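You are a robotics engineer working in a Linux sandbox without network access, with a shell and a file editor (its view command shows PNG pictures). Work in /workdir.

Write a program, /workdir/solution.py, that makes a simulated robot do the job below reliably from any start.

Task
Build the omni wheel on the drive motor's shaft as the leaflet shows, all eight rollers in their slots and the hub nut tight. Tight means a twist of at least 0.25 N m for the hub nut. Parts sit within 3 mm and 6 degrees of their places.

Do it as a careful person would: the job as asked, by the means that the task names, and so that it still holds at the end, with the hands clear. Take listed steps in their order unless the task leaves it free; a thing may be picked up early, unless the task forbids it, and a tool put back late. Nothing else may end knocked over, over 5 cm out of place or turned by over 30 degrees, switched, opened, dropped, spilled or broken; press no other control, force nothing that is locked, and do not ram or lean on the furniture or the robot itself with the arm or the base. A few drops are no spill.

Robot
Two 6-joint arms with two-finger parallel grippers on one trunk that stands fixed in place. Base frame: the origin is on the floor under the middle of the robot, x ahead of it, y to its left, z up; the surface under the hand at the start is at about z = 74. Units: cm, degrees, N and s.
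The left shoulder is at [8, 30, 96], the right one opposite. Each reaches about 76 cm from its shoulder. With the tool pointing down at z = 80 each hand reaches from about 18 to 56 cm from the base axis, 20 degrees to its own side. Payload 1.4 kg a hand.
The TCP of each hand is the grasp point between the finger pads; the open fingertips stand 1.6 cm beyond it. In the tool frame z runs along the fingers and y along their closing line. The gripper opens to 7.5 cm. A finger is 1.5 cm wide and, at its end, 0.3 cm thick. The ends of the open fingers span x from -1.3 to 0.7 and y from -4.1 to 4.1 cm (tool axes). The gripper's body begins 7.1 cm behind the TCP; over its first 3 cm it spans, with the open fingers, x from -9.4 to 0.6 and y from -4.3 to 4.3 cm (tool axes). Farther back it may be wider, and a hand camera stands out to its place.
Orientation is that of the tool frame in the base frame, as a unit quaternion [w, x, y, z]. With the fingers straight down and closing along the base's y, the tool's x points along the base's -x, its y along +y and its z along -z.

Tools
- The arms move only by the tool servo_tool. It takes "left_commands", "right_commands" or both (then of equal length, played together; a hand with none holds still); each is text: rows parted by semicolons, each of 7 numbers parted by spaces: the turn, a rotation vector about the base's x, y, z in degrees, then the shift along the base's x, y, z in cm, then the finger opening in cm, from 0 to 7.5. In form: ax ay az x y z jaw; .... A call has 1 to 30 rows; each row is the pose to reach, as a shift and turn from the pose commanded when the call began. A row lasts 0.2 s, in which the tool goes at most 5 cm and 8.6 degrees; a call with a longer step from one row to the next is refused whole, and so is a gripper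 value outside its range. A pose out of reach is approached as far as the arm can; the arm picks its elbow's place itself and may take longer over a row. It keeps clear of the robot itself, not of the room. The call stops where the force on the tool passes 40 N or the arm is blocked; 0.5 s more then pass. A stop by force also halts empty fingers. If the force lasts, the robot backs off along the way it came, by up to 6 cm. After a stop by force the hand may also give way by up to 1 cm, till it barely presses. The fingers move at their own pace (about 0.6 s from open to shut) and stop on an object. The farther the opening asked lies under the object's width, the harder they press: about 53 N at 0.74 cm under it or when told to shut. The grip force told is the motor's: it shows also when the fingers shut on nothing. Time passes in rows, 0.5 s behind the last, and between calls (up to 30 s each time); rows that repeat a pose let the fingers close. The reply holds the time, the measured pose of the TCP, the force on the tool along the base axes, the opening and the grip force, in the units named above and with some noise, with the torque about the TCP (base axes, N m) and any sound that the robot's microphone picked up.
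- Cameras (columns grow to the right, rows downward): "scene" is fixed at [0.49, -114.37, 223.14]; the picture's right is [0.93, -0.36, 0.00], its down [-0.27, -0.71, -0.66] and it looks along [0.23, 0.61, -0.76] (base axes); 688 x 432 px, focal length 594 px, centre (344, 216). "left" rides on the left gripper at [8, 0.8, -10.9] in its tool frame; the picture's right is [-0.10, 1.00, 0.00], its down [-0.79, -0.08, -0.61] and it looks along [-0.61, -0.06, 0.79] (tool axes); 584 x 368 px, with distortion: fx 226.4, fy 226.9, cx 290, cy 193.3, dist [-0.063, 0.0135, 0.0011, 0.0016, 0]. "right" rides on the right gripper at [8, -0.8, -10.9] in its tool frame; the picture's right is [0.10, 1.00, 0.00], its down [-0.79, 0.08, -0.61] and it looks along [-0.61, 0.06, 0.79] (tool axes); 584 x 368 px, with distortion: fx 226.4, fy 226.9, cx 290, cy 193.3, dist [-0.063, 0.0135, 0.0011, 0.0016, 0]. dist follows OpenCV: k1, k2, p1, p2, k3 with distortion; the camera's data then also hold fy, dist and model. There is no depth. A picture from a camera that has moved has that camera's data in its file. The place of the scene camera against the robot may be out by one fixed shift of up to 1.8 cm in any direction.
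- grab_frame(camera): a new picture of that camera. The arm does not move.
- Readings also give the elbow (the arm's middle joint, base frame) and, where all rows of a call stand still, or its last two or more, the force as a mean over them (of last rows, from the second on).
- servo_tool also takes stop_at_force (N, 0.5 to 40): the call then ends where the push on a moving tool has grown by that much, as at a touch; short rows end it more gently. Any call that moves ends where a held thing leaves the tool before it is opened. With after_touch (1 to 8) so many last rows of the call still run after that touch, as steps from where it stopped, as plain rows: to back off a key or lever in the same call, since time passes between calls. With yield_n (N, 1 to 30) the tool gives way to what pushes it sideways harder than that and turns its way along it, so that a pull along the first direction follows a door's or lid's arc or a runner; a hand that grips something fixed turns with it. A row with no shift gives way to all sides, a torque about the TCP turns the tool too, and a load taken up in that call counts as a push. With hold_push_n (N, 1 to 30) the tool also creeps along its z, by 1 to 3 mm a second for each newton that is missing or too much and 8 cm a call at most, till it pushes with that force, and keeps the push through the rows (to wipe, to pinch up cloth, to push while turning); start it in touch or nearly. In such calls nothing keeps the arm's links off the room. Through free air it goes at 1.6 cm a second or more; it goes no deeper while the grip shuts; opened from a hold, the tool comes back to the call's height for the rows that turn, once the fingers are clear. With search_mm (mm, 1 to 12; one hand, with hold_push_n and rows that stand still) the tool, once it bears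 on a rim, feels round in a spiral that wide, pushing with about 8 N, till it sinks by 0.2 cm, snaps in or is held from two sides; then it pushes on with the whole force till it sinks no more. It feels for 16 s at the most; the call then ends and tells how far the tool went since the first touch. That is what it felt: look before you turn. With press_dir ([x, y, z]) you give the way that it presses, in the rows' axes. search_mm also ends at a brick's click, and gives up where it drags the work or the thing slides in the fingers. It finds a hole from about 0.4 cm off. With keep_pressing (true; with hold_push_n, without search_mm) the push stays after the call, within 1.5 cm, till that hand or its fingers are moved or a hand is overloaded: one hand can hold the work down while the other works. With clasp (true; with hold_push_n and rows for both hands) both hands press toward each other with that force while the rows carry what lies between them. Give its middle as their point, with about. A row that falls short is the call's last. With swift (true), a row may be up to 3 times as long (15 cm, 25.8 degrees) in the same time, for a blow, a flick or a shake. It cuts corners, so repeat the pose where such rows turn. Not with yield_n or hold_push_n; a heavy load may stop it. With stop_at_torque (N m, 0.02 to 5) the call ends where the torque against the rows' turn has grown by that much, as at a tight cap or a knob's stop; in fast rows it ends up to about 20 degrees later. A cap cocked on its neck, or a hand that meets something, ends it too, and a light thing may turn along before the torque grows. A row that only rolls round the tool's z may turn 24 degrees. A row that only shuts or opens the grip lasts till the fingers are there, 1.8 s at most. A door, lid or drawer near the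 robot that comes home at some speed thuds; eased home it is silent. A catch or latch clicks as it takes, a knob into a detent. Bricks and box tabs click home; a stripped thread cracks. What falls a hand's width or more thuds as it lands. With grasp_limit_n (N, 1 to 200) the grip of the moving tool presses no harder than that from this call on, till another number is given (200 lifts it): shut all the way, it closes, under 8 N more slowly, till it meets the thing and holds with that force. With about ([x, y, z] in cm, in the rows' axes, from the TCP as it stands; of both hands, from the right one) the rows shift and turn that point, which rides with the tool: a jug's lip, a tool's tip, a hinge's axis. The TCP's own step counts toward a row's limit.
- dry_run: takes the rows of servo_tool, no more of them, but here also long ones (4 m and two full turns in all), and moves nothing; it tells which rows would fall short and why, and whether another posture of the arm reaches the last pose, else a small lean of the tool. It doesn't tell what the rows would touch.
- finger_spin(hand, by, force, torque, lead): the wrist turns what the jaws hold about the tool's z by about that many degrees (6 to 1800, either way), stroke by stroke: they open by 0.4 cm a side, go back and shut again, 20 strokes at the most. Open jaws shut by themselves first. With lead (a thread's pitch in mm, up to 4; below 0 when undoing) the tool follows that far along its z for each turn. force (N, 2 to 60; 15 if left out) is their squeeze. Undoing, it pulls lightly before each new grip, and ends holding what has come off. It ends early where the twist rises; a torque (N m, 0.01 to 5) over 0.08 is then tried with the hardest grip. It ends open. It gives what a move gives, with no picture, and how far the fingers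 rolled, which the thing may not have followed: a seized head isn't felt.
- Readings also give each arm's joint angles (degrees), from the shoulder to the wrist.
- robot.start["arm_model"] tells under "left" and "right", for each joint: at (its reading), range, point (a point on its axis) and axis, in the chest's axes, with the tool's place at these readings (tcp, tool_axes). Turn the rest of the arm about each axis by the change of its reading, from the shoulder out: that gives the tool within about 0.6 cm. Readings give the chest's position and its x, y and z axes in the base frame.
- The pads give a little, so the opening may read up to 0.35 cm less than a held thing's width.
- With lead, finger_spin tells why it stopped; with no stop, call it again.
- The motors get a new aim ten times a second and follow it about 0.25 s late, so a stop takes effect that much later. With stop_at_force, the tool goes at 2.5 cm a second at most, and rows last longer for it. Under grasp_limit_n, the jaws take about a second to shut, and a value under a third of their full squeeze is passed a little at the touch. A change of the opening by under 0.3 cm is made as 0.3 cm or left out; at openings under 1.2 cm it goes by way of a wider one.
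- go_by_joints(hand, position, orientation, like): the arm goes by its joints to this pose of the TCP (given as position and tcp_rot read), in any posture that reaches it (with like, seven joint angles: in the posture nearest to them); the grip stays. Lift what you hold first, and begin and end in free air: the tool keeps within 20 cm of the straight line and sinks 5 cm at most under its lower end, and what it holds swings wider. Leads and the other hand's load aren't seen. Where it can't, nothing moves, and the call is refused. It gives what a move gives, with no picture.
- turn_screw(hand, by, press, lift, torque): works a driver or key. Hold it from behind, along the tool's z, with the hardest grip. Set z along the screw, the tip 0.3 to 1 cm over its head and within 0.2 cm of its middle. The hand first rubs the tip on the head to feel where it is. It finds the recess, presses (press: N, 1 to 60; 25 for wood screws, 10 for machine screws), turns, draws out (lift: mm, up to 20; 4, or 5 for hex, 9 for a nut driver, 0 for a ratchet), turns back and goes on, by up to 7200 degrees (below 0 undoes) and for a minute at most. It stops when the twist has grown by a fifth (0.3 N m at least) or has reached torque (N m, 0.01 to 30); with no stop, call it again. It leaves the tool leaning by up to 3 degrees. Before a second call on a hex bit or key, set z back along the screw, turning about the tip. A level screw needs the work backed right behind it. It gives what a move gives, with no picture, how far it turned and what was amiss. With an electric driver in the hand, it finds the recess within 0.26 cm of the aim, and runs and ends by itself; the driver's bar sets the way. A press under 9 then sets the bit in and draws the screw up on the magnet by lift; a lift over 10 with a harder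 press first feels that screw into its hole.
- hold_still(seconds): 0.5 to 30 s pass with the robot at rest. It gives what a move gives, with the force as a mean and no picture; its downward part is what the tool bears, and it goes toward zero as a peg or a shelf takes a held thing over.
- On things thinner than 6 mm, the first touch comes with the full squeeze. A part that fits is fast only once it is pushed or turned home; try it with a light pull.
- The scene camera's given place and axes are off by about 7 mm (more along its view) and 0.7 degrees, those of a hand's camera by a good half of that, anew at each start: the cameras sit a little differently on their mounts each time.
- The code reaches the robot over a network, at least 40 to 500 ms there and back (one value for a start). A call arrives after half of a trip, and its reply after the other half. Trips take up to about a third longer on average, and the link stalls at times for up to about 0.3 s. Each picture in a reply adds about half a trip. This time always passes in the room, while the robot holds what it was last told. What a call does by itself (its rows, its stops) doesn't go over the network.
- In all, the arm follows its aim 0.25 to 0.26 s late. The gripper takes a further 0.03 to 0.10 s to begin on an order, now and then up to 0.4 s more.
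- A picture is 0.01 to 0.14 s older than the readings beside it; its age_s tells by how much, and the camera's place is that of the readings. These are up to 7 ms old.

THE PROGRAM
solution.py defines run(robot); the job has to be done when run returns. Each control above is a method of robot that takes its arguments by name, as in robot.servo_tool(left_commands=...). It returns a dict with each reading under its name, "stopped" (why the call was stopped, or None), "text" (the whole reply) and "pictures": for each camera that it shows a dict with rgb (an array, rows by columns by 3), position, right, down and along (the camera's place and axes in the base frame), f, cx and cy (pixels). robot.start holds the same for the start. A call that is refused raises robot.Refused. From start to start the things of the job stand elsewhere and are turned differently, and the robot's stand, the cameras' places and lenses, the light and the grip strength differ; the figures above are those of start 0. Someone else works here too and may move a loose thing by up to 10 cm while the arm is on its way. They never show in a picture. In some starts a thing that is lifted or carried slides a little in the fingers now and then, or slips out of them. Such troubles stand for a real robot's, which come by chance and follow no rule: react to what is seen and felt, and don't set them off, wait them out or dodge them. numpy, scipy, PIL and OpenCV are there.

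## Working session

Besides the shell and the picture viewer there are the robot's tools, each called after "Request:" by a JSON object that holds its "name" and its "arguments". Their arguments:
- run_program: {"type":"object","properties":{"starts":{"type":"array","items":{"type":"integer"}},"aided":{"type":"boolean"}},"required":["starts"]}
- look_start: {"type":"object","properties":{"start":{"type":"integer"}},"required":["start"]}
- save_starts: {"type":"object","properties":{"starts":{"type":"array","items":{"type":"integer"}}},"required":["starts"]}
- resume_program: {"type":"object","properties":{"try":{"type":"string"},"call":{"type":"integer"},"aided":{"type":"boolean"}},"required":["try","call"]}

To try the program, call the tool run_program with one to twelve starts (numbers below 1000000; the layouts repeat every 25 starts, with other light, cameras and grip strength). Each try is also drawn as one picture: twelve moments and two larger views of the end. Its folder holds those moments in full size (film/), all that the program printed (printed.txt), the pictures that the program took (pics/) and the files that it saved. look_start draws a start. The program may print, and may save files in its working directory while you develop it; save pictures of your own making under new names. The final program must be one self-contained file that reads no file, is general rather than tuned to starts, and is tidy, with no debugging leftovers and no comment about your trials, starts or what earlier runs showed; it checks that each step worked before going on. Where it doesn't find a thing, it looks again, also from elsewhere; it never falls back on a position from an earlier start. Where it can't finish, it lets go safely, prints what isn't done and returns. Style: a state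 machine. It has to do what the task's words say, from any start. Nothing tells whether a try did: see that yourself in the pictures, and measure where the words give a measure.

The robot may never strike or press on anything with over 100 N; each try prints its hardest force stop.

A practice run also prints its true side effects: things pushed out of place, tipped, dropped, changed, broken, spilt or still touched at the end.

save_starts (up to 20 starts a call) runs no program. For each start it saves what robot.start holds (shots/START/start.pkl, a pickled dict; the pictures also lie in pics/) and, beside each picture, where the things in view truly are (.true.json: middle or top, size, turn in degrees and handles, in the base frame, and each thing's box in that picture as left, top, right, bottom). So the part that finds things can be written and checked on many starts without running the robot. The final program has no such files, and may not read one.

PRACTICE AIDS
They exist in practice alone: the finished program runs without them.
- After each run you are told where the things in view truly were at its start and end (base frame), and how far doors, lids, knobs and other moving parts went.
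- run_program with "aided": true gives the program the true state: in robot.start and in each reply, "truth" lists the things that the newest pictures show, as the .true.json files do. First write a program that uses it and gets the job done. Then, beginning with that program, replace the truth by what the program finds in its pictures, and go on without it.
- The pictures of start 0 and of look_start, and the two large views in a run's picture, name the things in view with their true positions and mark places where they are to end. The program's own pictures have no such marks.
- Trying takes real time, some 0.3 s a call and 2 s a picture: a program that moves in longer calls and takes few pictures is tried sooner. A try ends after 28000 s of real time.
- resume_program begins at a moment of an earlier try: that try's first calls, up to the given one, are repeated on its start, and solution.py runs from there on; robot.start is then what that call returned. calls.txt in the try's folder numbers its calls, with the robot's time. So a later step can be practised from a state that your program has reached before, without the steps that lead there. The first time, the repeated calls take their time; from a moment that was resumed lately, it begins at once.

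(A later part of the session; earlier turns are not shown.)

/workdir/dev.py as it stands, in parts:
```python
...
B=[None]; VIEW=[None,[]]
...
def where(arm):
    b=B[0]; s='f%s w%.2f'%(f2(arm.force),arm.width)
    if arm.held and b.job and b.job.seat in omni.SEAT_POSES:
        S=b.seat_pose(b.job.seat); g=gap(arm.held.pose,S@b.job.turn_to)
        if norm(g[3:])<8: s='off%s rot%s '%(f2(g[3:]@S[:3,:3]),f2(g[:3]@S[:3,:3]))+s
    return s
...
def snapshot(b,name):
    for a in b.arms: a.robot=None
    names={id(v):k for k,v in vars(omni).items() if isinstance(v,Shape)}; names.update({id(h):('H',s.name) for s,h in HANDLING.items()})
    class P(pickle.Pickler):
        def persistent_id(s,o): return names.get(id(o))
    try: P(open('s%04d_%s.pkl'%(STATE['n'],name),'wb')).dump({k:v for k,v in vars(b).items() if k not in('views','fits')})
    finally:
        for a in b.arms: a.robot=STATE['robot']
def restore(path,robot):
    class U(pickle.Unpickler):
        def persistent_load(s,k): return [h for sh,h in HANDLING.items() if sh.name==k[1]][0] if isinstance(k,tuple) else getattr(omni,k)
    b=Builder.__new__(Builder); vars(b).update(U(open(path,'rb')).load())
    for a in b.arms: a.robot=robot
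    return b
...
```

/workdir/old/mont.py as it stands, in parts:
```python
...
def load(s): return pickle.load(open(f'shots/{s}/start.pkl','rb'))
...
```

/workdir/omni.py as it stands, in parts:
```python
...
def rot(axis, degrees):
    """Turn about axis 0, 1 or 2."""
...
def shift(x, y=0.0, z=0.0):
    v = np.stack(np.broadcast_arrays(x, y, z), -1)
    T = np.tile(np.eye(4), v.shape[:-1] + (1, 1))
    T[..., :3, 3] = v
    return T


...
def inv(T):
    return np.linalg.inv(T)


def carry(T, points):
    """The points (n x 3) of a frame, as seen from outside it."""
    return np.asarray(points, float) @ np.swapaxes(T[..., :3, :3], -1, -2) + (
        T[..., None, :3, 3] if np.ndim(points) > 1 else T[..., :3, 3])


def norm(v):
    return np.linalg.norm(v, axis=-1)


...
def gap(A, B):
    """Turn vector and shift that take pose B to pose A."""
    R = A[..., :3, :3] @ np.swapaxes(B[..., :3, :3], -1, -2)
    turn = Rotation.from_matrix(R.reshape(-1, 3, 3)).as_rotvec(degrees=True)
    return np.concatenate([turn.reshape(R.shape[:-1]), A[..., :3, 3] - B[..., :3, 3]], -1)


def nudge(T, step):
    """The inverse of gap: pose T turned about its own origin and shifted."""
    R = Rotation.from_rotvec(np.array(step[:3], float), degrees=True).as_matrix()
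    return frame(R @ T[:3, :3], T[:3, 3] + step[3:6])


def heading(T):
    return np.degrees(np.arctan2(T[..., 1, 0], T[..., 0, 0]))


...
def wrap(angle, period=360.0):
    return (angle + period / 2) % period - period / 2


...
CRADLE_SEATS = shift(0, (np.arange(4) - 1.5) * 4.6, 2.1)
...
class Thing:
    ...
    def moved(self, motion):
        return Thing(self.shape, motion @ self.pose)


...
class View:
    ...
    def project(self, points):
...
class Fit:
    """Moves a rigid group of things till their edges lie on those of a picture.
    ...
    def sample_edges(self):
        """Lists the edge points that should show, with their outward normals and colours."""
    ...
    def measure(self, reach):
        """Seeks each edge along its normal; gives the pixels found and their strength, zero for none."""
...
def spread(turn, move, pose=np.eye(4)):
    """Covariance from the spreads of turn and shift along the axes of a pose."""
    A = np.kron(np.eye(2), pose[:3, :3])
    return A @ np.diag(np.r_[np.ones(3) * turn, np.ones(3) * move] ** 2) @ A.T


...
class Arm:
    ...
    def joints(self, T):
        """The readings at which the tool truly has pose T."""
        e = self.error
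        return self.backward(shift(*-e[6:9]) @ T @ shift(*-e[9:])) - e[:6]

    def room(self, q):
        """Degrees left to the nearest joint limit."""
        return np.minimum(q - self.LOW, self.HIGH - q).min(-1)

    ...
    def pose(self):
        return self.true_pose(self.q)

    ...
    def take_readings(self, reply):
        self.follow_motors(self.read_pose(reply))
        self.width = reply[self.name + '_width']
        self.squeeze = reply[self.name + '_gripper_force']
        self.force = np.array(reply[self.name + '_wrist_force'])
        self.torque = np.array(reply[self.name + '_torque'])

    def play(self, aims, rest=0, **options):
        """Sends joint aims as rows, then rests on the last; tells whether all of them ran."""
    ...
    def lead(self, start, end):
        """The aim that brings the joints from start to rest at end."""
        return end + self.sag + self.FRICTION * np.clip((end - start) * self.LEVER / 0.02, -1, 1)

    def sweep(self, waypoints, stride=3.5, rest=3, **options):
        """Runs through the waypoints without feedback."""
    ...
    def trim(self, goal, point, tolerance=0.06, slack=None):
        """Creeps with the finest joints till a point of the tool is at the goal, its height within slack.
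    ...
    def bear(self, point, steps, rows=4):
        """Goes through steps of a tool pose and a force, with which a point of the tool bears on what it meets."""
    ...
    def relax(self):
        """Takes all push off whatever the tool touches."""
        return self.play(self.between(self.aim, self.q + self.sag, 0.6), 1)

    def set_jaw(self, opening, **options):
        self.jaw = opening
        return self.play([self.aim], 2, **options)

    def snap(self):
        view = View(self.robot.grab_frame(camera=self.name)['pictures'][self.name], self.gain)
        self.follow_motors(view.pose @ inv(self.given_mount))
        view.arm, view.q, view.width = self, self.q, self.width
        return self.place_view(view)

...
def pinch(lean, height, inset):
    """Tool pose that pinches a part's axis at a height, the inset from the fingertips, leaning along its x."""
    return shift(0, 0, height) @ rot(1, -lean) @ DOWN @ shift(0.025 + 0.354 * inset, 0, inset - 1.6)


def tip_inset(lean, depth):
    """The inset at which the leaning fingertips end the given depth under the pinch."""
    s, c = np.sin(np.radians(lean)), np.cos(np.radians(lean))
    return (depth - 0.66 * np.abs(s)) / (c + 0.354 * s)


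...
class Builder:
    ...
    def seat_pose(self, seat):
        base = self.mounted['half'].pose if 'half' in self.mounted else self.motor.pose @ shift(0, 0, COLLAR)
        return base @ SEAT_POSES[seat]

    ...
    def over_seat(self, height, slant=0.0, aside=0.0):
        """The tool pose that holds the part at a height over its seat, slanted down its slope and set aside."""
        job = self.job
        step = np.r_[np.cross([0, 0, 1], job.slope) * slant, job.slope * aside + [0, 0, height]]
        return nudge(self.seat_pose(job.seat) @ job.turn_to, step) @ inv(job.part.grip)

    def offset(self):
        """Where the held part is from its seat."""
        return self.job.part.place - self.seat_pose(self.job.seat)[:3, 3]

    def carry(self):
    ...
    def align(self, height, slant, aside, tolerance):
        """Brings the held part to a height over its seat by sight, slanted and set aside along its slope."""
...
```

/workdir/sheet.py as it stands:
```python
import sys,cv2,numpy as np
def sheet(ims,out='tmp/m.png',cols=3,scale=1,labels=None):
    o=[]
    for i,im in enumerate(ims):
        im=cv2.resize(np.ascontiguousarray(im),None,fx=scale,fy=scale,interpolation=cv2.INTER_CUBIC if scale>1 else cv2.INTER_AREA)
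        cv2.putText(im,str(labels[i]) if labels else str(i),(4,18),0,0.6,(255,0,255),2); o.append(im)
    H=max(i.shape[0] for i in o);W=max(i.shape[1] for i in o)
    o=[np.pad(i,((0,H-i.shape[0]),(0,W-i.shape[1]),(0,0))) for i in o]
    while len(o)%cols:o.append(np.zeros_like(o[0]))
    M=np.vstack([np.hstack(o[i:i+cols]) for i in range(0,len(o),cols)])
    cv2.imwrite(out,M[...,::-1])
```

Request:
{"name": "resume_program", "arguments": {"try": "019_start6", "call": 497, "aided": true}}

```text
start 6: the program ran to its end; ended at 898 s after 41 calls; force stops 0; side effects: ow nut is still touched; picture: runs/021_start6/film.png
truly, at the start (base frame, cm): slotted wheel half middle [30.8, 22.7, 75.4], turned -97.0 degrees; wheel cover middle [34.2, 4.1, 74.9], turned -54.0 degrees; roller middle [34.2, 48.7, 76.1], turned -103.0 degrees; roller middle [38.7, 47.7, 76.1], turned -103.0 degrees; roller middle [43.2, 46.7, 76.1], turned -103.0 degrees; roller middle [47.6, 45.7, 76.1], turned -103.0 degrees; roller middle [42.9, -27.2, 76.1], turned -77.0 degrees; roller middle [47.4, -26.2, 76.1], turned -77.0 degrees; roller middle [51.9, -25.2, 76.1], turned -77.0 degrees; roller middle [56.4, -24.2, 76.1], turned -77.0 degrees; hub nut middle [49.6, -7.4, 74.9], turned -131.0 degrees; roller cradle middle [49.7, -25.7, 75.1], turned -77.0 degrees; roller cradle middle [41.0, 47.2, 75.1], turned -103.0 degrees; parts board middle [39.7, -71.0, 74.8], turned -90.0 degrees; tape measure middle [83.0, -32.0, 77.3], turned -65.0 degrees
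truly, at the end (base frame, cm): slotted wheel half middle [44.5, 15.0, 83.2], turned 179.0 degrees; wheel cover middle [44.5, 15.0, 83.9], turned -91.0 degrees; roller middle [40.3, 19.4, 82.6], turned -136.0 degrees; roller middle [44.6, 21.0, 82.6], turned 179.0 degrees; roller middle [48.8, 19.2, 82.6], turned 134.0 degrees; roller middle [50.5, 14.9, 82.6], turned 89.0 degrees; roller middle [44.4, 9.0, 82.6], turned 179.0 degrees; roller middle [38.5, 15.2, 82.6], turned -91.0 degrees; roller middle [40.2, 10.9, 82.6], turned 134.0 degrees; hub nut middle [44.5, 15.0, 86.4], turned -156.0 degrees; wheel leaflet middle [76.8, 9.1, 87.3], turned -88.0 degrees; roller cradle middle [40.9, 47.0, 75.1], turned -102.0 degrees; link middle [34.0, -71.0, 75.9], turned -90.0 degrees; parts board middle [39.7, -71.0, 74.8], turned -90.0 degrees; roller cradle middle [49.5, -25.8, 75.1], turned -77.0 degrees
528 off[-0.04 -0.04 2.48] rot[0.19 -0.41 1.32] f[1.10 -0.40 -0.30] w4.69 ([44.5, 15.0, 88.1], -85.0, 1)
1 off[-0.20 0.09 1.87] rot[0.20 0.45 -0.12] f[-1.20 -1.10 4.80] w4.69 ([44.4, 15.1, 87.6], -87.0, 1)
3 off[-0.22 0.10 1.82] rot[0.22 0.50 -0.12] f[0.40 0.40 5.50] w4.69 ([44.4, 15.1, 87.6], -87.0, 1)
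5 off[-0.25 0.08 1.78] rot[0.15 0.57 -0.10] f[-0.30 1.10 6.10] w4.69 ([44.4, 15.1, 87.6], -86.0, 1)
10 off[-0.07 -0.09 0.76] rot[-0.75 0.55 -0.28] f[0.40 1.90 -1.90] w4.69 ([44.5, 15.0, 86.4], -77.0, 0) [-0.28  0.04 -0.15] 47.0
20 off[-0.38 -0.29 0.69] rot[-0.96 0.68 -1.29] f[-2.80 1.90 3.00] w4.56 ([44.5, 15.0, 86.4], -77.0, 0) [-0.37 -0.16 -0.32] 44.0
0 off[-0.43 -0.08 0.73] rot[-0.31 1.10 0.25] f[-1.00 -0.20 2.10] w4.56 ([44.5, 15.0, 86.4], -96.0, 0) [-0.05 -0.17  0.05] 50.0
-20 off[-0.42 0.06 0.73] rot[-0.05 0.98 -0.07] f[0.80 -1.00 3.10] w4.56 ([44.5, 15.0, 86.4], -116.0, 0) [ 0.04 -0.03  0.08] 54.0
-40 off[-0.42 0.17 0.64] rot[0.22 0.79 0.49] f[-1.30 0.20 7.00] w4.56 ([44.5, 15.0, 86.4], -136.0, 0) [0.05 0.19 0.06] 54.0
-60 off[-0.19 0.24 0.65] rot[0.17 0.47 0.51] f[-1.90 0.90 3.30] w4.56 ([44.5, 15.0, 86.4], -156.0, 0) [ 0.   -0.05  0.04] 51.0
mounted ['half', 0, 1, 2, 3, 5, 4, 6, 7, 'cover'] real 39 s
```

```bash
cd /workdir; grep -E "fit|truth|set_jaw" runs/021_start6/dev.txt | cut -c1-110
```

```text
   truth [49.6, -7.4, 74.9] yaw -131.0 tilt 0 off[5.49 -22.31 -10.71]
   fit 499 hub nut q0.98 n55 b0.03 [-0.04 0.32 3.10 0.57 0.04 0.20]
   fit 499 hub nut q0.78 n55 b0.09 [-0.20 0.12 6.50 0.56 0.01 0.19]
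   fit 499 hub nut q0.98 n55 b-0.00 [0.04 0.17 -5.58 0.57 0.05 0.22]
   truth [49.6, -7.4, 74.9] yaw -131.0 tilt 0 off[5.49 -22.31 -10.71]
   fit 501 hub nut q1.00 n55 b0.03 [-0.18 0.08 -0.87 0.04 -0.08 0.02]
   fit 501 hub nut q0.99 n56 b0.04 [-0.22 0.15 7.59 0.03 -0.08 0.02]
   fit 501 hub nut q0.99 n56 b-0.01 [-0.08 -0.11 -8.97 0.03 -0.06 0.04]
   set_jaw 504  f[0.70 0.80 2.90] w4.69
   truth [49.2, -6.7, 76.1] yaw -131.0 tilt 2 off[5.08 -21.61 -9.51]
   fit 506 hub nut q0.73 n42 b0.03 [-0.16 -0.60 0.74 -0.08 0.05 -0.05]
   truth [44.6, 15.2, 90.3] yaw -81.0 tilt 2 off[0.10 0.20 4.69]
   fit 508 hub nut q0.69 n42 b-0.04 [-0.51 -0.15 1.76 -0.02 -0.02 0.01]
   fit 508 slotted half q0.85 n503 b0.09 [0.06 0.23 -0.40 -0.21 -0.33 -0.06]
   truth [44.5, 14.8, 88.3] yaw -83.0 tilt 1 off[0.00 -0.20 2.69]
   fit 511 hub nut q0.73 n41 b-0.12 [-0.34 0.33 1.04 -0.00 0.00 0.01]
   fit 511 slotted half q0.89 n549 b0.13 [0.09 -0.09 0.25 0.07 0.20 -0.04]
   truth [44.5, 15.1, 88.0] yaw -83.0 tilt 1 off[-0.00 0.10 2.39]
   fit 519 hub nut q0.88 n40 b-0.09 [-0.01 -0.04 1.47 -0.02 0.00 0.00]
   fit 519 slotted half q0.88 n539 b0.11 [0.06 -0.02 0.11 0.01 0.01 0.00]
   truth [44.5, 15.0, 88.1] yaw -85.0 tilt 1 off[0.00 0.00 2.49]
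   fit 528 hub nut q1.00 n41 b-0.18 [-0.07 -0.03 1.69 0.01 0.01 0.00]
   fit 528 slotted half q0.87 n540 b0.07 [-0.05 -0.05 -0.01 0.01 0.02 0.07]
   truth [44.5, 15.0, 86.4] yaw -156.0 tilt 0 off[-0.00 0.00 0.79]
   fit 538 hub nut q0.89 n37 b-0.09 [0.35 -0.81 -1.07 0.09 -0.10 0.12]
```

```bash
cd /workdir; cat > solution.py <<'E'
import sys
sys.path.insert(0,'/workdir')
import dev
from dev import *
def tr(b):
    T=[t for t in STATE['last'].get('truth',[]) if t['name'] in('hub nut','slotted wheel half')]
    return [(t['centre'][2],t['yaw']) for t in T]
def body(b):
    job=b.job; arm,part,way=job.arm,job.part,job.handling
    point=part.grip[:3,3]; down=np.array([0,0,-1.]); drag=-job.slope
    b.align(way.entry + 0.65, way.slant, way.aside, 0.1)
    arm.bear(point, [(b.over_seat(way.entry, way.slant, way.aside), 1.5 * down)]); print(where(arm),tr(b))
    arm.bear(point, [(b.over_seat(way.entry, way.slant), 1.5 * down + way.drag * drag)]); print(where(arm),tr(b))
    arm.bear(point, [(b.over_seat(way.entry - 0.4), 2 * down + drag), (b.over_seat(0.8), 3 * down)]); print(where(arm),tr(b))
    h=b.offset()[2]
    if h>1.3: return
    arm.relax(); arm.held=None; arm.set_jaw(5.8)
    S=b.seat_pose('nut'); grip=pinch(10.,1.15,tip_inset(10.,.8))
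    yaws=np.arange(-360,360,5.); room=arm.room(arm.joints(S@shift(0,0,h)@rot(2,yaws)@grip)); now=heading(inv(S)@arm.pose@inv(grip))
    ok=yaws[(room>5)&(abs(yaws-now)<170)]; print(now,ok.min(),ok.max())
    at=lambda y,h:S@shift(0,0,h)@rot(2,y)@grip
    hi,lo=ok.max(),ok.max()-180; y=now; tot=0
    for k in range(16):
        arm.sweep(list(arm.joints(at(np.linspace(y,hi,14)[1:],h))),rest=2)
        arm.trim(at(hi,h)[:3,3],np.zeros(3),.15,.15)
        arm.set_jaw(0,grasp_limit_n=12); w=arm.width; t0=tr(b)
        Q=arm.joints(at(np.linspace(hi,lo,29),h)); aims=[arm.lead(a,c) for a,c in zip(Q,Q[1:])]
        done=arm.play(aims,2,stop_at_torque=.25)
        y=now+wrap(heading(inv(S)@arm.pose@inv(grip))-now); tot+=hi-y
        print(k,STATE['n'],done,'w',w,arm.width,arm.squeeze,'y%.0f tot %.0f'%(y,tot),t0,tr(b),arm.torque,arm.force,'z%.2f'%(arm.pose@inv(grip)@inv(shift(0,0,S[2,3])))[2,3])
        if not done:
            print(STATE['last']['stopped']); b.dbg=(S,grip,h,y); snapshot(b,'tighten'); break
        arm.set_jaw(5.8); h=max(0,h-.06)
def run(robot): dev.run(robot,'/workdir/runs/021_start6/s0528_engage.pkl',body)
E
```

```text
(no output)
```

Request:
{"name": "resume_program", "arguments": {"try": "021_start6", "call": 528, "aided": true}}

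```text
start 6: the program ran to its end; ended at 1108 s after 79 calls; force stops 0; side effects: ow nut is still touched; picture: runs/022_start6/film.png
truly, at the start (base frame, cm): slotted wheel half middle [30.8, 22.7, 75.4], turned -97.0 degrees; wheel cover middle [34.2, 4.1, 74.9], turned -54.0 degrees; roller middle [34.2, 48.7, 76.1], turned -103.0 degrees; roller middle [38.7, 47.7, 76.1], turned -103.0 degrees; roller middle [43.2, 46.7, 76.1], turned -103.0 degrees; roller middle [47.6, 45.7, 76.1], turned -103.0 degrees; roller middle [42.9, -27.2, 76.1], turned -77.0 degrees; roller middle [47.4, -26.2, 76.1], turned -77.0 degrees; roller middle [51.9, -25.2, 76.1], turned -77.0 degrees; roller middle [56.4, -24.2, 76.1], turned -77.0 degrees; hub nut middle [49.6, -7.4, 74.9], turned -131.0 degrees; roller cradle middle [49.7, -25.7, 75.1], turned -77.0 degrees; roller cradle middle [41.0, 47.2, 75.1], turned -103.0 degrees; parts board middle [39.7, -71.0, 74.8], turned -90.0 degrees; tape measure middle [83.0, -32.0, 77.3], turned -65.0 degrees
truly, at the end (base frame, cm): slotted wheel half middle [44.5, 15.0, 83.2], turned 179.0 degrees; wheel cover middle [44.5, 15.0, 83.9], turned -91.0 degrees; roller middle [40.3, 19.4, 82.6], turned -136.0 degrees; roller middle [44.6, 21.0, 82.6], turned 179.0 degrees; roller middle [48.8, 19.2, 82.6], turned 134.0 degrees; roller middle [48.6, 10.7, 82.6], turned 44.0 degrees; roller middle [44.3, 9.0, 82.6], turned 178.0 degrees; roller middle [38.5, 15.2, 82.6], turned -91.0 degrees; roller middle [40.2, 10.9, 82.6], turned 134.0 degrees; hub nut middle [44.5, 15.0, 85.7], turned -104.0 degrees; wheel leaflet middle [76.8, 9.1, 87.3], turned -88.0 degrees; roller cradle middle [40.9,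 47.0, 75.1], turned -102.0 degrees; link middle [34.0, -71.0, 75.9], turned -90.0 degrees; parts board middle [39.7, -71.0, 74.8], turned -90.0 degrees; roller cradle middle [49.5, -25.8, 75.1], turned -77.0 degrees
off[-0.54 0.19 1.78] rot[-2.51 -1.95 -0.23] f[-1.90 1.40 4.50] w4.69 [(83.2, 179.0), (87.6, -90.0)]
off[-0.14 -0.15 1.46] rot[-3.06 -2.37 -0.21] f[-2.30 2.50 -1.20] w4.69 [(83.2, 179.0), (87.1, -90.0)]
off[-0.08 0.05 0.66] rot[-0.51 0.33 0.15] f[-1.00 0.80 5.30] w4.69 [(83.2, 179.0), (86.4, -89.0)]
5.619567482986462 -130.0 85.0
0 541 True w 4.73 4.73 7.4 y-95 tot 180 [(83.2, 179.0), (86.4, -89.0)] [(83.2, 179.0), (86.4, 91.0)] [ 0.06 -0.01  0.1 ] [-1.7  0.3 -0.2] z0.54
1 546 True w 4.73 4.73 14.6 y-95 tot 360 [(83.2, 179.0), (86.4, 91.0)] [(83.2, 179.0), (86.3, -89.0)] [0.05 0.09 0.05] [-1.4  0.8 -0.5] z0.39
2 551 True w 4.73 4.73 15.4 y-95 tot 539 [(83.2, 179.0), (86.3, -89.0)] [(83.2, 179.0), (86.2, 91.0)] [-0.01  0.06  0.09] [-2.3  0.8  0.5] z0.33
3 556 True w 4.73 4.73 14.8 y-95 tot 719 [(83.2, 179.0), (86.2, 91.0)] [(83.2, 179.0), (86.2, -88.0)] [-0.01  0.15  0.08] [-0.5  1.   0.6] z0.34
4 564 True w 4.73 4.73 14.5 y-95 tot 899 [(83.2, 179.0), (86.2, -89.0)] [(83.2, 179.0), (86.1, 91.0)] [ 0.03 -0.22  0.07] [-2.3  0.3  0.1] z0.30
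5 569 True w 4.73 4.73 14.8 y-95 tot 1079 [(83.2, 179.0), (86.1, 91.0)] [(83.2, 179.0), (86.0, -90.0)] [-0.01 -0.08  0.06] [-2.  -0.1  0.3] z0.13
6 574 True w 4.73 4.73 14.6 y-95 tot 1259 [(83.2, 179.0), (86.0, -90.0)] [(83.2, 179.0), (86.0, 90.0)] [ 0.01 -0.09  0.06] [-2.5 -0.3  0. ] z0.16
7 579 True w 4.73 4.73 14.4 y-95 tot 1439 [(83.2, 179.0), (86.0, 90.0)] [(83.2, 179.0), (85.9, -89.0)] [ 0.03 -0.08  0.05] [-1.5  0.4 -1.2] z0.04
8 584 True w 4.73 4.73 15.2 y-95 tot 1619 [(83.2, 179.0), (85.9, -89.0)] [(83.2, 179.0), (85.9, 90.0)] [ 0.   -0.19  0.05] [-2.1  0.9  0.3] z0.03
9 590 True w 4.73 4.73 14.2 y-95 tot 1799 [(83.2, 179.0), (85.9, 90.0)] [(83.2, 179.0), (85.8, -90.0)] [ 0.03 -0.19  0.06] [-2.9  0.   0.4] z0.03
10 595 True w 4.73 4.73 14.3 y-95 tot 1979 [(83.2, 179.0), (85.8, -90.0)] [(83.2, 179.0), (85.7, 90.0)] [0.03 0.07 0.09] [-0.7  0.2  0. ] z-0.11
11 600 True w 4.73 4.73 14.6 y-94 tot 2158 [(83.2, 179.0), (85.7, 90.0)] [(83.2, 179.0), (85.7, -89.0)] [ 0.04 -0.07  0.13] [-1.1  0.5  0.5] z-0.21
12 607 False w 4.73 4.62 10.9 y62 tot 2181 [(83.2, 179.0), (85.7, -89.0)] [(83.2, 179.0), (85.7, -104.0)] [ 0.   -0.01 -0.11] [-1.4  0.  -0.1] z0.01
stopped in row 5 (left hand): the torque grew by the amount asked; the commanded pose is now the measured one
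mounted ['half', 0, 1, 2, 3, 5, 4, 6, 7, 'cover'] real 98 s
```

```bash
cd /workdir; cat > solution.py <<'E'
import sys
sys.path.insert(0,'/workdir')
import dev
from dev import *
def tr(b):
    T=[t for t in STATE['last'].get('truth',[]) if t['name'] in('hub nut','slotted wheel half')]
    return [(t['centre'][2],t['yaw']) for t in T]
def body(b):
    job=b.job; arm=job.arm; S,grip,h,y=b.dbg
    arm.set_jaw(0,grasp_limit_n=200); print(arm.width,arm.squeeze)
    T0=arm.pose; c=shift(*S[:3,3])
    for a in [*range(2,41,2)]:
        q=arm.joints(c@rot(2,-1.*a)@inv(c)@T0)
        arm.play([arm.lead(arm.q,q)],3)
        r=STATE['last']; extra=[l for l in r['text'].split('\n') if 'sound' in l or 'hear' in l or 'stopped' in l]
        print(a,'%.1f'%-gap(arm.pose,T0)[2],arm.width,arm.torque,arm.force,tr(b),extra)
def run(robot): dev.run(robot,'/workdir/runs/022_start6/s0607_tighten.pkl',body)
E
```

```text
(no output)
```

Request:
{"name": "resume_program", "arguments": {"try": "022_start6", "call": 607, "aided": true}}

```text
start 6: the program ran to its end; ended at 1137 s after 21 calls; force stops 0; side effects: ow nut is still touched; picture: runs/023_start6/film.png
truly, at the start (base frame, cm): slotted wheel half middle [30.8, 22.7, 75.4], turned -97.0 degrees; wheel cover middle [34.2, 4.1, 74.9], turned -54.0 degrees; roller middle [34.2, 48.7, 76.1], turned -103.0 degrees; roller middle [38.7, 47.7, 76.1], turned -103.0 degrees; roller middle [43.2, 46.7, 76.1], turned -103.0 degrees; roller middle [47.6, 45.7, 76.1], turned -103.0 degrees; roller middle [42.9, -27.2, 76.1], turned -77.0 degrees; roller middle [47.4, -26.2, 76.1], turned -77.0 degrees; roller middle [51.9, -25.2, 76.1], turned -77.0 degrees; roller middle [56.4, -24.2, 76.1], turned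 -77.0 degrees; hub nut middle [49.6, -7.4, 74.9], turned -131.0 degrees; roller cradle middle [49.7, -25.7, 75.1], turned -77.0 degrees; roller cradle middle [41.0, 47.2, 75.1], turned -103.0 degrees; parts board middle [39.7, -71.0, 74.8], turned -90.0 degrees; tape measure middle [83.0, -32.0, 77.3], turned -65.0 degrees
truly, at the end (base frame, cm): slotted wheel half middle [44.5, 15.0, 83.2], turned 179.0 degrees; wheel cover middle [44.5, 15.0, 83.9], turned -91.0 degrees; roller middle [40.4, 19.4, 82.6], turned -137.0 degrees; roller middle [44.7, 21.0, 82.6], turned 179.0 degrees; roller middle [48.8, 19.2, 82.6], turned 133.0 degrees; roller middle [48.6, 10.6, 82.6], turned 44.0 degrees; roller middle [44.3, 9.0, 82.6], turned 178.0 degrees; roller middle [38.5, 15.2, 82.6], turned -91.0 degrees; roller middle [40.2, 10.9, 82.6], turned 133.0 degrees; hub nut middle [44.5, 15.0, 85.7], turned -127.0 degrees; wheel leaflet middle [76.8, 9.1, 87.3], turned -88.0 degrees; roller cradle middle [40.9, 47.0, 75.1], turned -102.0 degrees; link middle [34.0, -71.0, 75.9], turned -90.0 degrees; parts board middle [39.7, -71.0, 74.8], turned -90.0 degrees; roller cradle middle [49.5, -25.8, 75.1], turned -77.0 degrees
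4.56 50.5
2 0.1 4.56 [0.03 0.08 0.17] [-0.5  0.2  0.1] [(83.2, 179.0), (85.7, -104.0)] []
4 0.9 4.56 [0.27 0.42 0.36] [ 3.4 -2.4  1. ] [(83.2, 179.0), (85.7, -105.0)] []
6 2.6 4.56 [0.26 0.49 0.43] [ 1.5 -1.1  3. ] [(83.2, 179.0), (85.7, -106.0)] []
8 4.2 4.56 [0.31 0.23 0.51] [-0.9 -1.5 -0.7] [(83.2, 179.0), (85.7, -108.0)] []
10 5.7 4.56 [0.12 0.18 0.55] [ 0.5 -0.4  2. ] [(83.2, 179.0), (85.7, -109.0)] []
12 7.3 4.56 [0.19 0.34 0.63] [ 1.3 -1.6  0.2] [(83.2, 179.0), (85.7, -111.0)] []
14 8.9 4.56 [0.34 0.23 0.7 ] [-0.5 -0.7  0.4] [(83.2, 179.0), (85.7, -112.0)] []
16 10.5 4.56 [0.11 0.13 0.75] [-1.6 -0.2 -3.1] [(83.2, 179.0), (85.7, -114.0)] []
18 12.3 4.56 [0.3  0.16 0.86] [ 0.4 -1.   2.9] [(83.2, 179.0), (85.7, -116.0)] []
20 13.8 4.56 [0.19 0.12 0.95] [-2.8 -0.1  1.7] [(83.2, 179.0), (85.7, -117.0)] []
22 15.0 4.56 [0.   0.07 0.96] [ 0.5 -0.2 -0.1] [(83.2, 179.0), (85.7, -118.0)] []
24 16.5 4.56 [0.32 0.28 1.03] [-1.3 -0.3  2.8] [(83.2, 179.0), (85.7, -120.0)] []
26 18.1 4.56 [0.09 0.12 1.16] [ 0.5 -1.  -2. ] [(83.2, 179.0), (85.7, -121.0)] []
28 19.5 4.56 [0.04 0.02 1.24] [-0.9  0.1  2. ] [(83.2, 179.0), (85.7, -123.0)] []
30 21.1 4.56 [0.12 0.14 1.27] [ 0.2 -1.2 -2.1] [(83.2, 179.0), (85.7, -124.0)] []
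32 22.5 4.59 [0.03 0.03 1.46] [-1.2 -0.2  3.4] [(83.2, 179.0), (85.7, -125.0)] []
34 25.4 4.59 [-0.04 -0.02  1.24] [ 0.9 -0.3 -3.4] [(83.2, 179.0), (85.7, -126.0)] []
36 28.6 4.62 [0.07 0.09 1.08] [-0.1 -0.4  3.2] [(83.2, 179.0), (85.7, -126.0)] []
38 29.8 4.66 [-0.15 -0.03  1.15] [-2.   1.   1.3] [(83.2, 179.0), (85.7, -126.0)] []
40 30.8 4.66 [0.08 0.09 1.27] [ 2.9 -1.5 -0.3] [(83.2, 179.0), (85.7, -127.0)] []
mounted ['half', 0, 1, 2, 3, 5, 4, 6, 7, 'cover'] real 28 s
```

```bash
cd /workdir; awk '/job right roller \[50.85/{p=1} /job .* cover/{p=0} p' runs/019_start6/dev.txt | grep -vE "trim|glide|sweep" | cut -c1-92 | awk 'NR<=12 || (NR>=22 && NR<=36) || NR>50' | head -100
```

```text
 job right roller [50.85 -26.55 75.79] -> 4 cost 0.2 lean 20 tilts 0 6
FETCH @293 t=508
   truth [51.9, -25.2, 76.1] yaw -77.0 tilt 15 off[40.32 12.70 -6.55]
   fit 295 cradle q0.75 n220 b-0.77 [0.32 0.16 0.15 -0.03 0.26 0.02]
   truth [51.9, -25.2, 76.1] yaw -77.0 tilt 15 off[40.32 12.70 -6.55]
   fit 297 cradle q0.79 n235 b-0.62 [-0.15 0.09 -0.00 -0.03 -0.09 -0.08]
   set_jaw 306  f[-0.70 -0.20 0.00] w2.41
   truth [51.5, -25.2, 77.9] yaw -77.0 tilt 16 off[40.32 12.30 -4.75]
   fit 308 roller q0.93 n27 b-0.15 [-2.70 -0.58 0.15 0.02 -0.05 0.05]
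CARRY @308 t=537
   truth [38.1, 15.5, 86.3] yaw -88.0 tilt 23 off[-0.61 -0.39 3.65]
   fit 310 roller q0.96 n25 b-0.17 [0.10 0.00 0.10 -0.00 -0.03 0.02]
   fit 323 roller q0.97 n29 b-0.18 [-0.05 -0.00 0.03 0.00 -0.02 0.01]
   fit 323 slotted half q0.87 n354 b0.08 [0.04 -0.02 0.04 0.01 0.01 -0.01]
   truth [38.5, 15.1, 84.6] yaw -89.0 tilt 25 off[-0.20 0.00 1.95]
   fit 331 roller q0.97 n28 b-0.18 [0.06 0.01 -0.09 0.00 0.00 -0.00]
   fit 331 slotted half q0.87 n358 b0.06 [-0.07 -0.01 -0.04 -0.01 0.00 -0.02]
   bear 332  off[0.23 -0.25 1.29] rot[-0.40 6.46 -0.05] f[-2.00 -1.60 1.30] w2.41
   bear 333  off[0.36 -0.25 1.24] rot[-0.39 6.07 0.18] f[-1.20 0.80 2.50] w2.41
   relax 334  off[0.30 -0.19 1.40] rot[-0.23 6.22 0.18] f[-0.10 1.00 0.80] w2.41
   truth [38.2, 14.6, 84.1] yaw -89.0 tilt 23 off[0.18 -0.31 1.45]
   fit 336 roller q1.00 n25 b-0.18 [0.05 0.01 -0.06 -0.00 0.00 -0.00]
   fit 336 slotted half q0.85 n334 b0.07 [-0.06 -0.05 0.81 -0.02 -0.05 -0.08]
   truth [38.4, 14.9, 84.6] yaw -88.0 tilt 24 off[-0.11 -0.10 1.95]
   fit 341 roller q0.94 n29 b-0.17 [0.02 0.00 -0.01 0.00 0.00 0.00]
   fit 341 slotted half q0.87 n358 b0.04 [0.09 0.04 -0.09 0.12 -0.10 -0.01]
   bear 342  off[0.10 -0.06 1.19] rot[-0.18 6.29 -0.02] f[-0.50 -0.30 0.70] w2.41
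   truth [38.4, 15.2, 84.4] yaw -93.0 tilt 24 off[0.01 -0.10 1.75]
   fit 373 roller q0.96 n28 b-0.17 [0.23 0.00 -0.14 0.00 0.00 0.00]
   fit 373 slotted half q0.88 n343 b0.05 [0.01 -0.05 0.13 -0.05 0.10 0.04]
   bear 375  off[-0.01 -0.16 1.25] rot[-0.66 6.78 -0.05] f[-1.20 -2.50 0.90] w2.41
   bear 376  off[0.54 -0.13 0.82] rot[-1.11 5.84 -0.18] f[-0.10 1.40 2.00] w2.41
   bear 377  off[0.22 0.12 0.26] rot[-0.16 -0.08 -0.59] f[-1.00 0.60 2.60] w2.41
   truth [38.5, 15.0, 82.9] yaw -93.0 tilt 22 off[0.00 0.00 0.15]
   fit 378 roller q0.91 n11 b-0.08 [-0.13 0.01 -0.05 0.01 0.01 -0.00]
RELEASE @378 t=630
   relax 379  off[0.14 0.18 0.41] rot[0.03 -0.01 -0.51] f[0.30 0.60 1.30] w2.41
   set_jaw 380  f[0.50 2.00 1.00] w3.13
   truth [38.5, 15.0, 82.6] yaw -90.0 tilt 15 off[0.10 0.00 -0.05]
   fit 382 slotted half q0.84 n396 b-0.00 [0.11 -0.11 1.65 0.09 -0.13 0.19]
CHOOSE @382 t=635
 job right roller [46.29 -27.31 75.80] -> 6 cost 0.1 lean 15 tilts 0 6
FETCH @382 t=635
   truth [47.4, -26.2, 76.1] yaw -77.0 tilt 15 off[3.62 -35.14 -6.55]
   fit 384 cradle q0.78 n195 b-0.64 [0.29 -0.00 0.01 -0.02 0.14 0.15]
   truth [47.4, -26.2, 76.1] yaw -77.0 tilt 15 off[3.62 -35.14 -6.55]
   fit 386 cradle q0.76 n205 b-0.57 [-0.05 -0.02 -0.06 0.05 -0.08 -0.07]
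   set_jaw 395  f[-0.70 -0.30 -0.20] w2.41
   truth [47.0, -26.3, 78.2] yaw -77.0 tilt 16 off[3.22 -35.25 -4.45]
   fit 397 roller q0.97 n29 b-0.13 [-3.07 -0.61 0.53 0.01 -0.01 -0.03]
CARRY @397 t=661
   truth [44.1, 9.2, 87.2] yaw -180.0 tilt 10 off[-0.30 0.19 4.55]
   fit 399 roller q0.95 n28 b-0.08 [-0.00 -0.17 0.16 0.02 0.01 -0.01]
   fit 399 slotted half q0.87 n376 b-0.16 [-0.61 -0.21 -0.41 0.14 -0.04 -0.15]
SEAT @400 t=668
   truth [44.7, 8.7, 84.4] yaw 178.0 tilt 14 off[0.20 -0.30 1.75]
   fit 402 roller q0.94 n29 b-0.09 [0.00 -0.27 -0.17 0.03 0.00 -0.01]
   fit 402 slotted half q0.82 n365 b-0.06 [0.05 0.16 0.47 -0.29 0.30 0.14]
   truth [44.4, 9.0, 84.8] yaw 179.0 tilt 14 off[-0.10 0.00 2.15]
   fit 408 roller q0.96 n29 b-0.06 [0.01 -0.18 -0.18 0.01 -0.00 -0.00]
   fit 408 slotted half q0.84 n355 b-0.09 [-0.04 -0.20 -0.16 0.08 -0.10 -0.03]
   bear 409  off[-0.24 -0.39 0.94] rot[-0.77 -6.34 0.08] f[0.00 0.20 0.40] w2.41
   bear 410  off[-0.36 -0.17 0.95] rot[-0.50 -6.13 0.14] f[1.10 -1.90 0.90] w2.41
   bear 411  off[-0.33 -0.19 0.28] rot[-0.65 0.39 0.05] f[-1.30 -0.50 3.30] w2.41
   truth [44.2, 8.6, 83.3] yaw 179.0 tilt 11 off[-0.08 -0.41 0.65]
   fit 412 roller q0.69 n15 b-0.03 [0.04 1.18 -0.03 -0.06 0.00 0.03]
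RELEASE @412 t=686
   relax 413  off[-0.37 -0.15 0.47] rot[-0.50 1.61 0.10] f[0.60 0.10 1.00] w2.41
   set_jaw 414  f[0.50 1.20 0.60] w3.13
   truth [44.2, 8.6, 83.2] yaw 179.0 tilt 15 off[-0.08 -0.41 0.55]
   fit 416 slotted half q0.78 n405 b-0.13 [0.18 0.05 -1.37 -0.18 0.26 0.10]
CHOOSE @416 t=692
 job right roller [41.82 -28.18 75.95] -> 7 cost 1.0 lean 25 tilts 0 9
FETCH @416 t=692
   truth [42.9, -27.2, 76.1] yaw -77.0 tilt 15 off[-29.95 -23.77 -6.55]
   fit 418 cradle q0.67 n190 b-0.34 [-0.54 -1.19 1.58 0.06 0.19 -0.15]
   truth [42.9, -27.2, 76.1] yaw -77.0 tilt 15 off[-29.95 -23.77 -6.55]
   fit 420 cradle q0.60 n187 b0.09 [0.55 -0.09 0.79 0.03 -0.15 -0.12]
   set_jaw 429  f[-1.10 -0.20 4.70] w2.45
   truth [42.6, -27.3, 78.4] yaw -77.0 tilt 12 off[-30.24 -23.64 -4.25]
   fit 431 roller q0.71 n28 b0.21 [0.33 0.11 -2.29 -0.03 0.22 0.28]
CARRY @431 t=715
   truth [47.8, 10.4, 86.2] yaw 41.0 tilt 20 off[-0.63 0.37 3.55]
   fit 433 roller q0.95 n28 b0.08 [-0.32 0.34 -0.12 -0.11 -0.13 0.10]
   fit 433 slotted half q0.72 n358 b0.02 [0.40 -0.01 -0.60 0.65 -0.14 -0.13]
SEAT @434 t=723
   truth [48.8, 10.9, 84.5] yaw 42.0 tilt 22 off[0.25 0.06 1.85]
   fit 436 roller q0.92 n29 b-0.02 [0.01 -0.02 0.08 -0.07 -0.09 0.05]
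   fit 436 slotted half q0.69 n323 b0.12 [-0.24 -0.34 1.75 -0.41 -0.29 -0.05]
   truth [48.6, 10.6, 84.8] yaw 44.0 tilt 22 off[-0.11 -0.01 2.15]
   fit 441 roller q0.96 n28 b-0.09 [-0.28 0.24 0.24 -0.05 -0.06 0.03]
   fit 441 slotted half q0.69 n310 b0.09 [0.04 -0.00 0.11 -0.05 0.02 0.01]
   truth [48.6, 10.7, 84.4] yaw 44.0 tilt 22 off[-0.04 0.06 1.75]
   fit 449 roller q0.96 n28 b-0.14 [0.17 -0.15 -0.08 -0.00 -0.01 0.01]
   fit 449 slotted half q0.70 n293 b0.14 [-0.07 0.00 -0.11 -0.01 0.01 0.02]
   truth [48.6, 10.8, 84.8] yaw 44.0 tilt 22 off[0.03 0.13 2.15]
   fit 454 roller q0.95 n29 b-0.18 [-0.14 0.16 -0.12 -0.00 -0.00 -0.00]
   fit 454 slotted half q0.72 n308 b0.13 [0.06 -0.04 0.10 0.01 0.02 0.01]
   bear 458  off[-0.29 -0.12 0.89] rot[-0.25 -6.24 -0.11] f[0.60 0.20 0.10] w2.45
   bear 459  off[-0.33 -0.10 0.89] rot[-0.24 -6.16 -0.09] f[1.20 0.00 0.70] w2.41
```

```bash
cd /workdir; cat > tmp/z.py <<'E'
import sys; sys.path.insert(0,'/workdir')
from dbg import *
ims=[cv2.imread('runs/019_start6/v%04d.jpg'%n)[...,::-1][100:560,220:1120] for n in (94,297,386,420)]
sheet(ims,cols=2,scale=1)
E
python tmp/z.py
```

```text
(no output)
```

View /workdir/tmp/m.png

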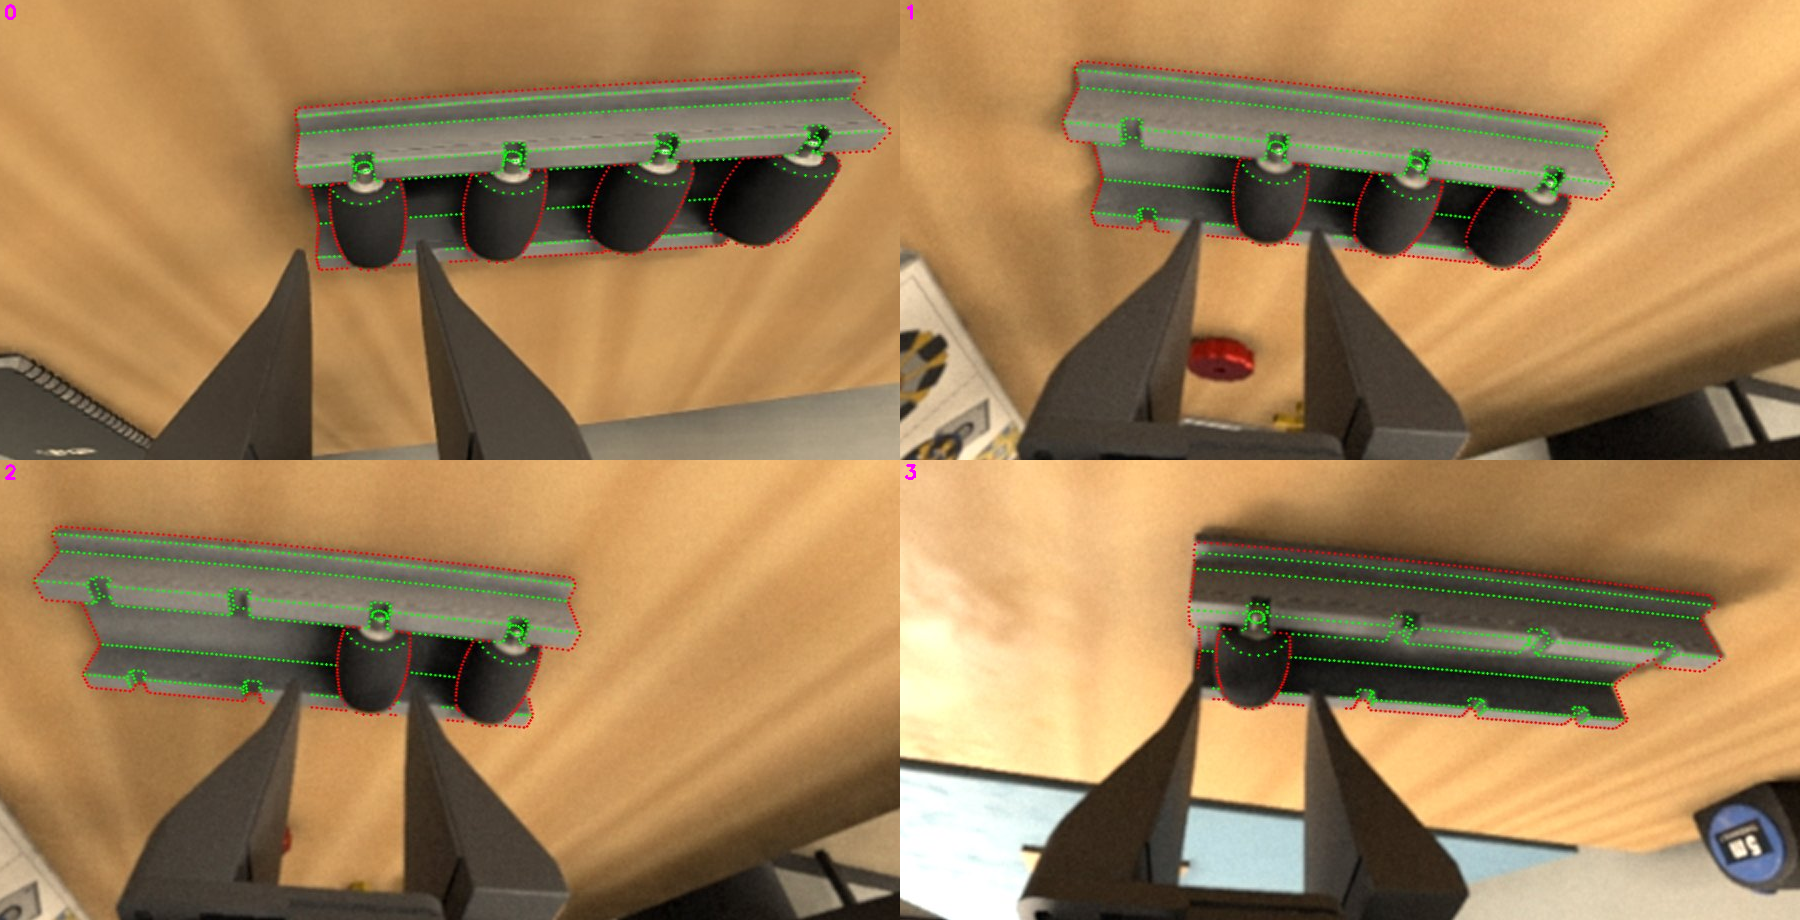

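```bash
cd /workdir; cat > tmp/m2.py <<'E'
import sys,os,glob; sys.path.insert(0,'/workdir'); os.chdir('/workdir/tmp')
import dev
from dbg import *
os.chdir('/workdir'); dev.B[0]=type('B',(),{'job':None})
C=pickle.load(open('runs/019_start6/calls.pkl','rb'))
items=[]
for f in sorted(glob.glob('runs/019_start6/s0*_choose.pkl')):
    n0=int(f[-15:-11]); b=dev.restore(f,None)
    ns=[n for n in range(n0+1,min(n0+7,len(C))) if C[n][0]=='grab_frame'][:2]
    for n in ns:
        a=b.arms[C[n][1]['camera']=='right']; a.take_readings(C[n-1][2])
        class G:
            def grab_frame(camera): return C[n][2]
        a.robot=G; v=a.snap()
        for c in b.cradles:
            if norm(c.place-v.eye)<24:
                g=[c]+[r for r in b.loose if r.cradle is c]
                fit=Fit(v,g,[],c.pose,spread([.5,.5,3],[.6,.6,.2]),(12,8,5,3,2,2)); 
                if fit.quality>.65: items.append((v,[t.moved(fit.motion) for t in g]))
print(len(items))
X0=np.array([0,1.72,2.46,3.1]); Z0=np.array([0,.5,1.85,2.3]); N=len(items)
def warp(P,d,k):
    Q=P.copy(); y=P[:,1]; s=CRADLE_SEATS[np.abs(y[:,None]-CRADLE_SEATS[:,1,3]).argmin(1),1,3]
    if k=='c':
        Q[:,0]=np.sign(P[:,0])*np.interp(abs(P[:,0]),X0,X0+np.r_[0,d[:3]]); Q[:,2]=np.interp(P[:,2],Z0,Z0+np.r_[0,d[3:6]])
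        Q[:,1]=np.where(abs(y)>8.9,y+np.sign(y)*d[6],np.where(abs(abs(y-s)-.32)<.01,y+np.sign(y-s)*d[7],y))
    else:
        r=np.hypot(y-s,P[:,2]-2.1); k=np.where(r>1,1+(d[8]+d[9]*(P[:,0]/1.6)**2)/r,1)
        Q[:,1]=s+(y-s)*k; Q[:,2]=2.1+(P[:,2]-2.1)*k+d[10]; Q[:,0]*=np.where(r>1,1+d[11]/1.6,1)
    return Q
x=np.zeros(13+6*N)
for reach in (3,2,2,2):
    M=[]
    for i,(v,g) in enumerate(items):
        T=nudge(g[0].pose,x[13+6*i:19+6*i]); gg=[t.moved(T@inv(g[0].pose)) for t in g]
        for k,grp,oth in(('c',gg[:1],gg[1:]),('r',gg[1:],gg[:1])):
            if not grp: continue
            f=Fit.__new__(Fit); f.view,f.group,f.others,f.hidden,f.pose=v,grp,oth,v.hidden,grp[0].pose
            if not f.sample_edges(): continue
            P=carry(inv(T)@f.pose,f.points); f.pose=T; f.points=warp(P,x,k)
            t,s=f.measure(reach); w=f.share*np.minimum(s/.2,1); ok=w>0
            M.append((i,k,P[ok],t[ok],f.normal[ok],w[ok],f.signed[ok]))
    def res(x):
        o=[(((items[i][0].project(carry(nudge(items[i][1][0].pose,x[13+6*i:19+6*i]),warp(P,x,k)))-t)*n).sum(1)+x[12]*sg)*np.sqrt(w) for i,k,P,t,n,w,sg in M]
        return np.r_[np.concatenate(o),x[:12]/.5,x[12]*30,x[13:]/np.tile([1,1,1,.5,.5,.5],N)*.3]
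    r=least_squares(res,x,loss='cauchy',f_scale=.2*reach,max_nfev=6); x=r.x
    print(reach,np.median(np.abs(r.fun)).round(3),X0[1:]+x[:3],Z0[1:]+x[3:6],9+x[6],.32+x[7],x[8:13])
print(x[13:].reshape(-1,6).mean(0))
E
python tmp/m2.py
```

```text
15
3 0.158 [1.73 2.47 3.02] [0.47 1.87 2.28] 8.980427259404458 0.3471510167476799 [ 0.    0.03 -0.01 -0.09 -0.01]
2 0.179 [1.69 2.49 3.01] [0.59 1.98 2.32] 8.992656200034121 0.31314437373263837 [ 0.01  0.03  0.04 -0.08 -0.17]
2 0.158 [1.68 2.49 3.  ] [0.62 2.02 2.34] 8.998479454945974 0.30955633276447475 [ 0.01  0.03  0.07 -0.08 -0.24]
2 0.151 [1.67 2.49 3.  ] [0.63 2.03 2.34] 8.998972047599276 0.30954943572976384 [ 0.01  0.03  0.07 -0.08 -0.28]
[ 0.51  0.11  0.01 -0.03  0.02 -0.09]
```

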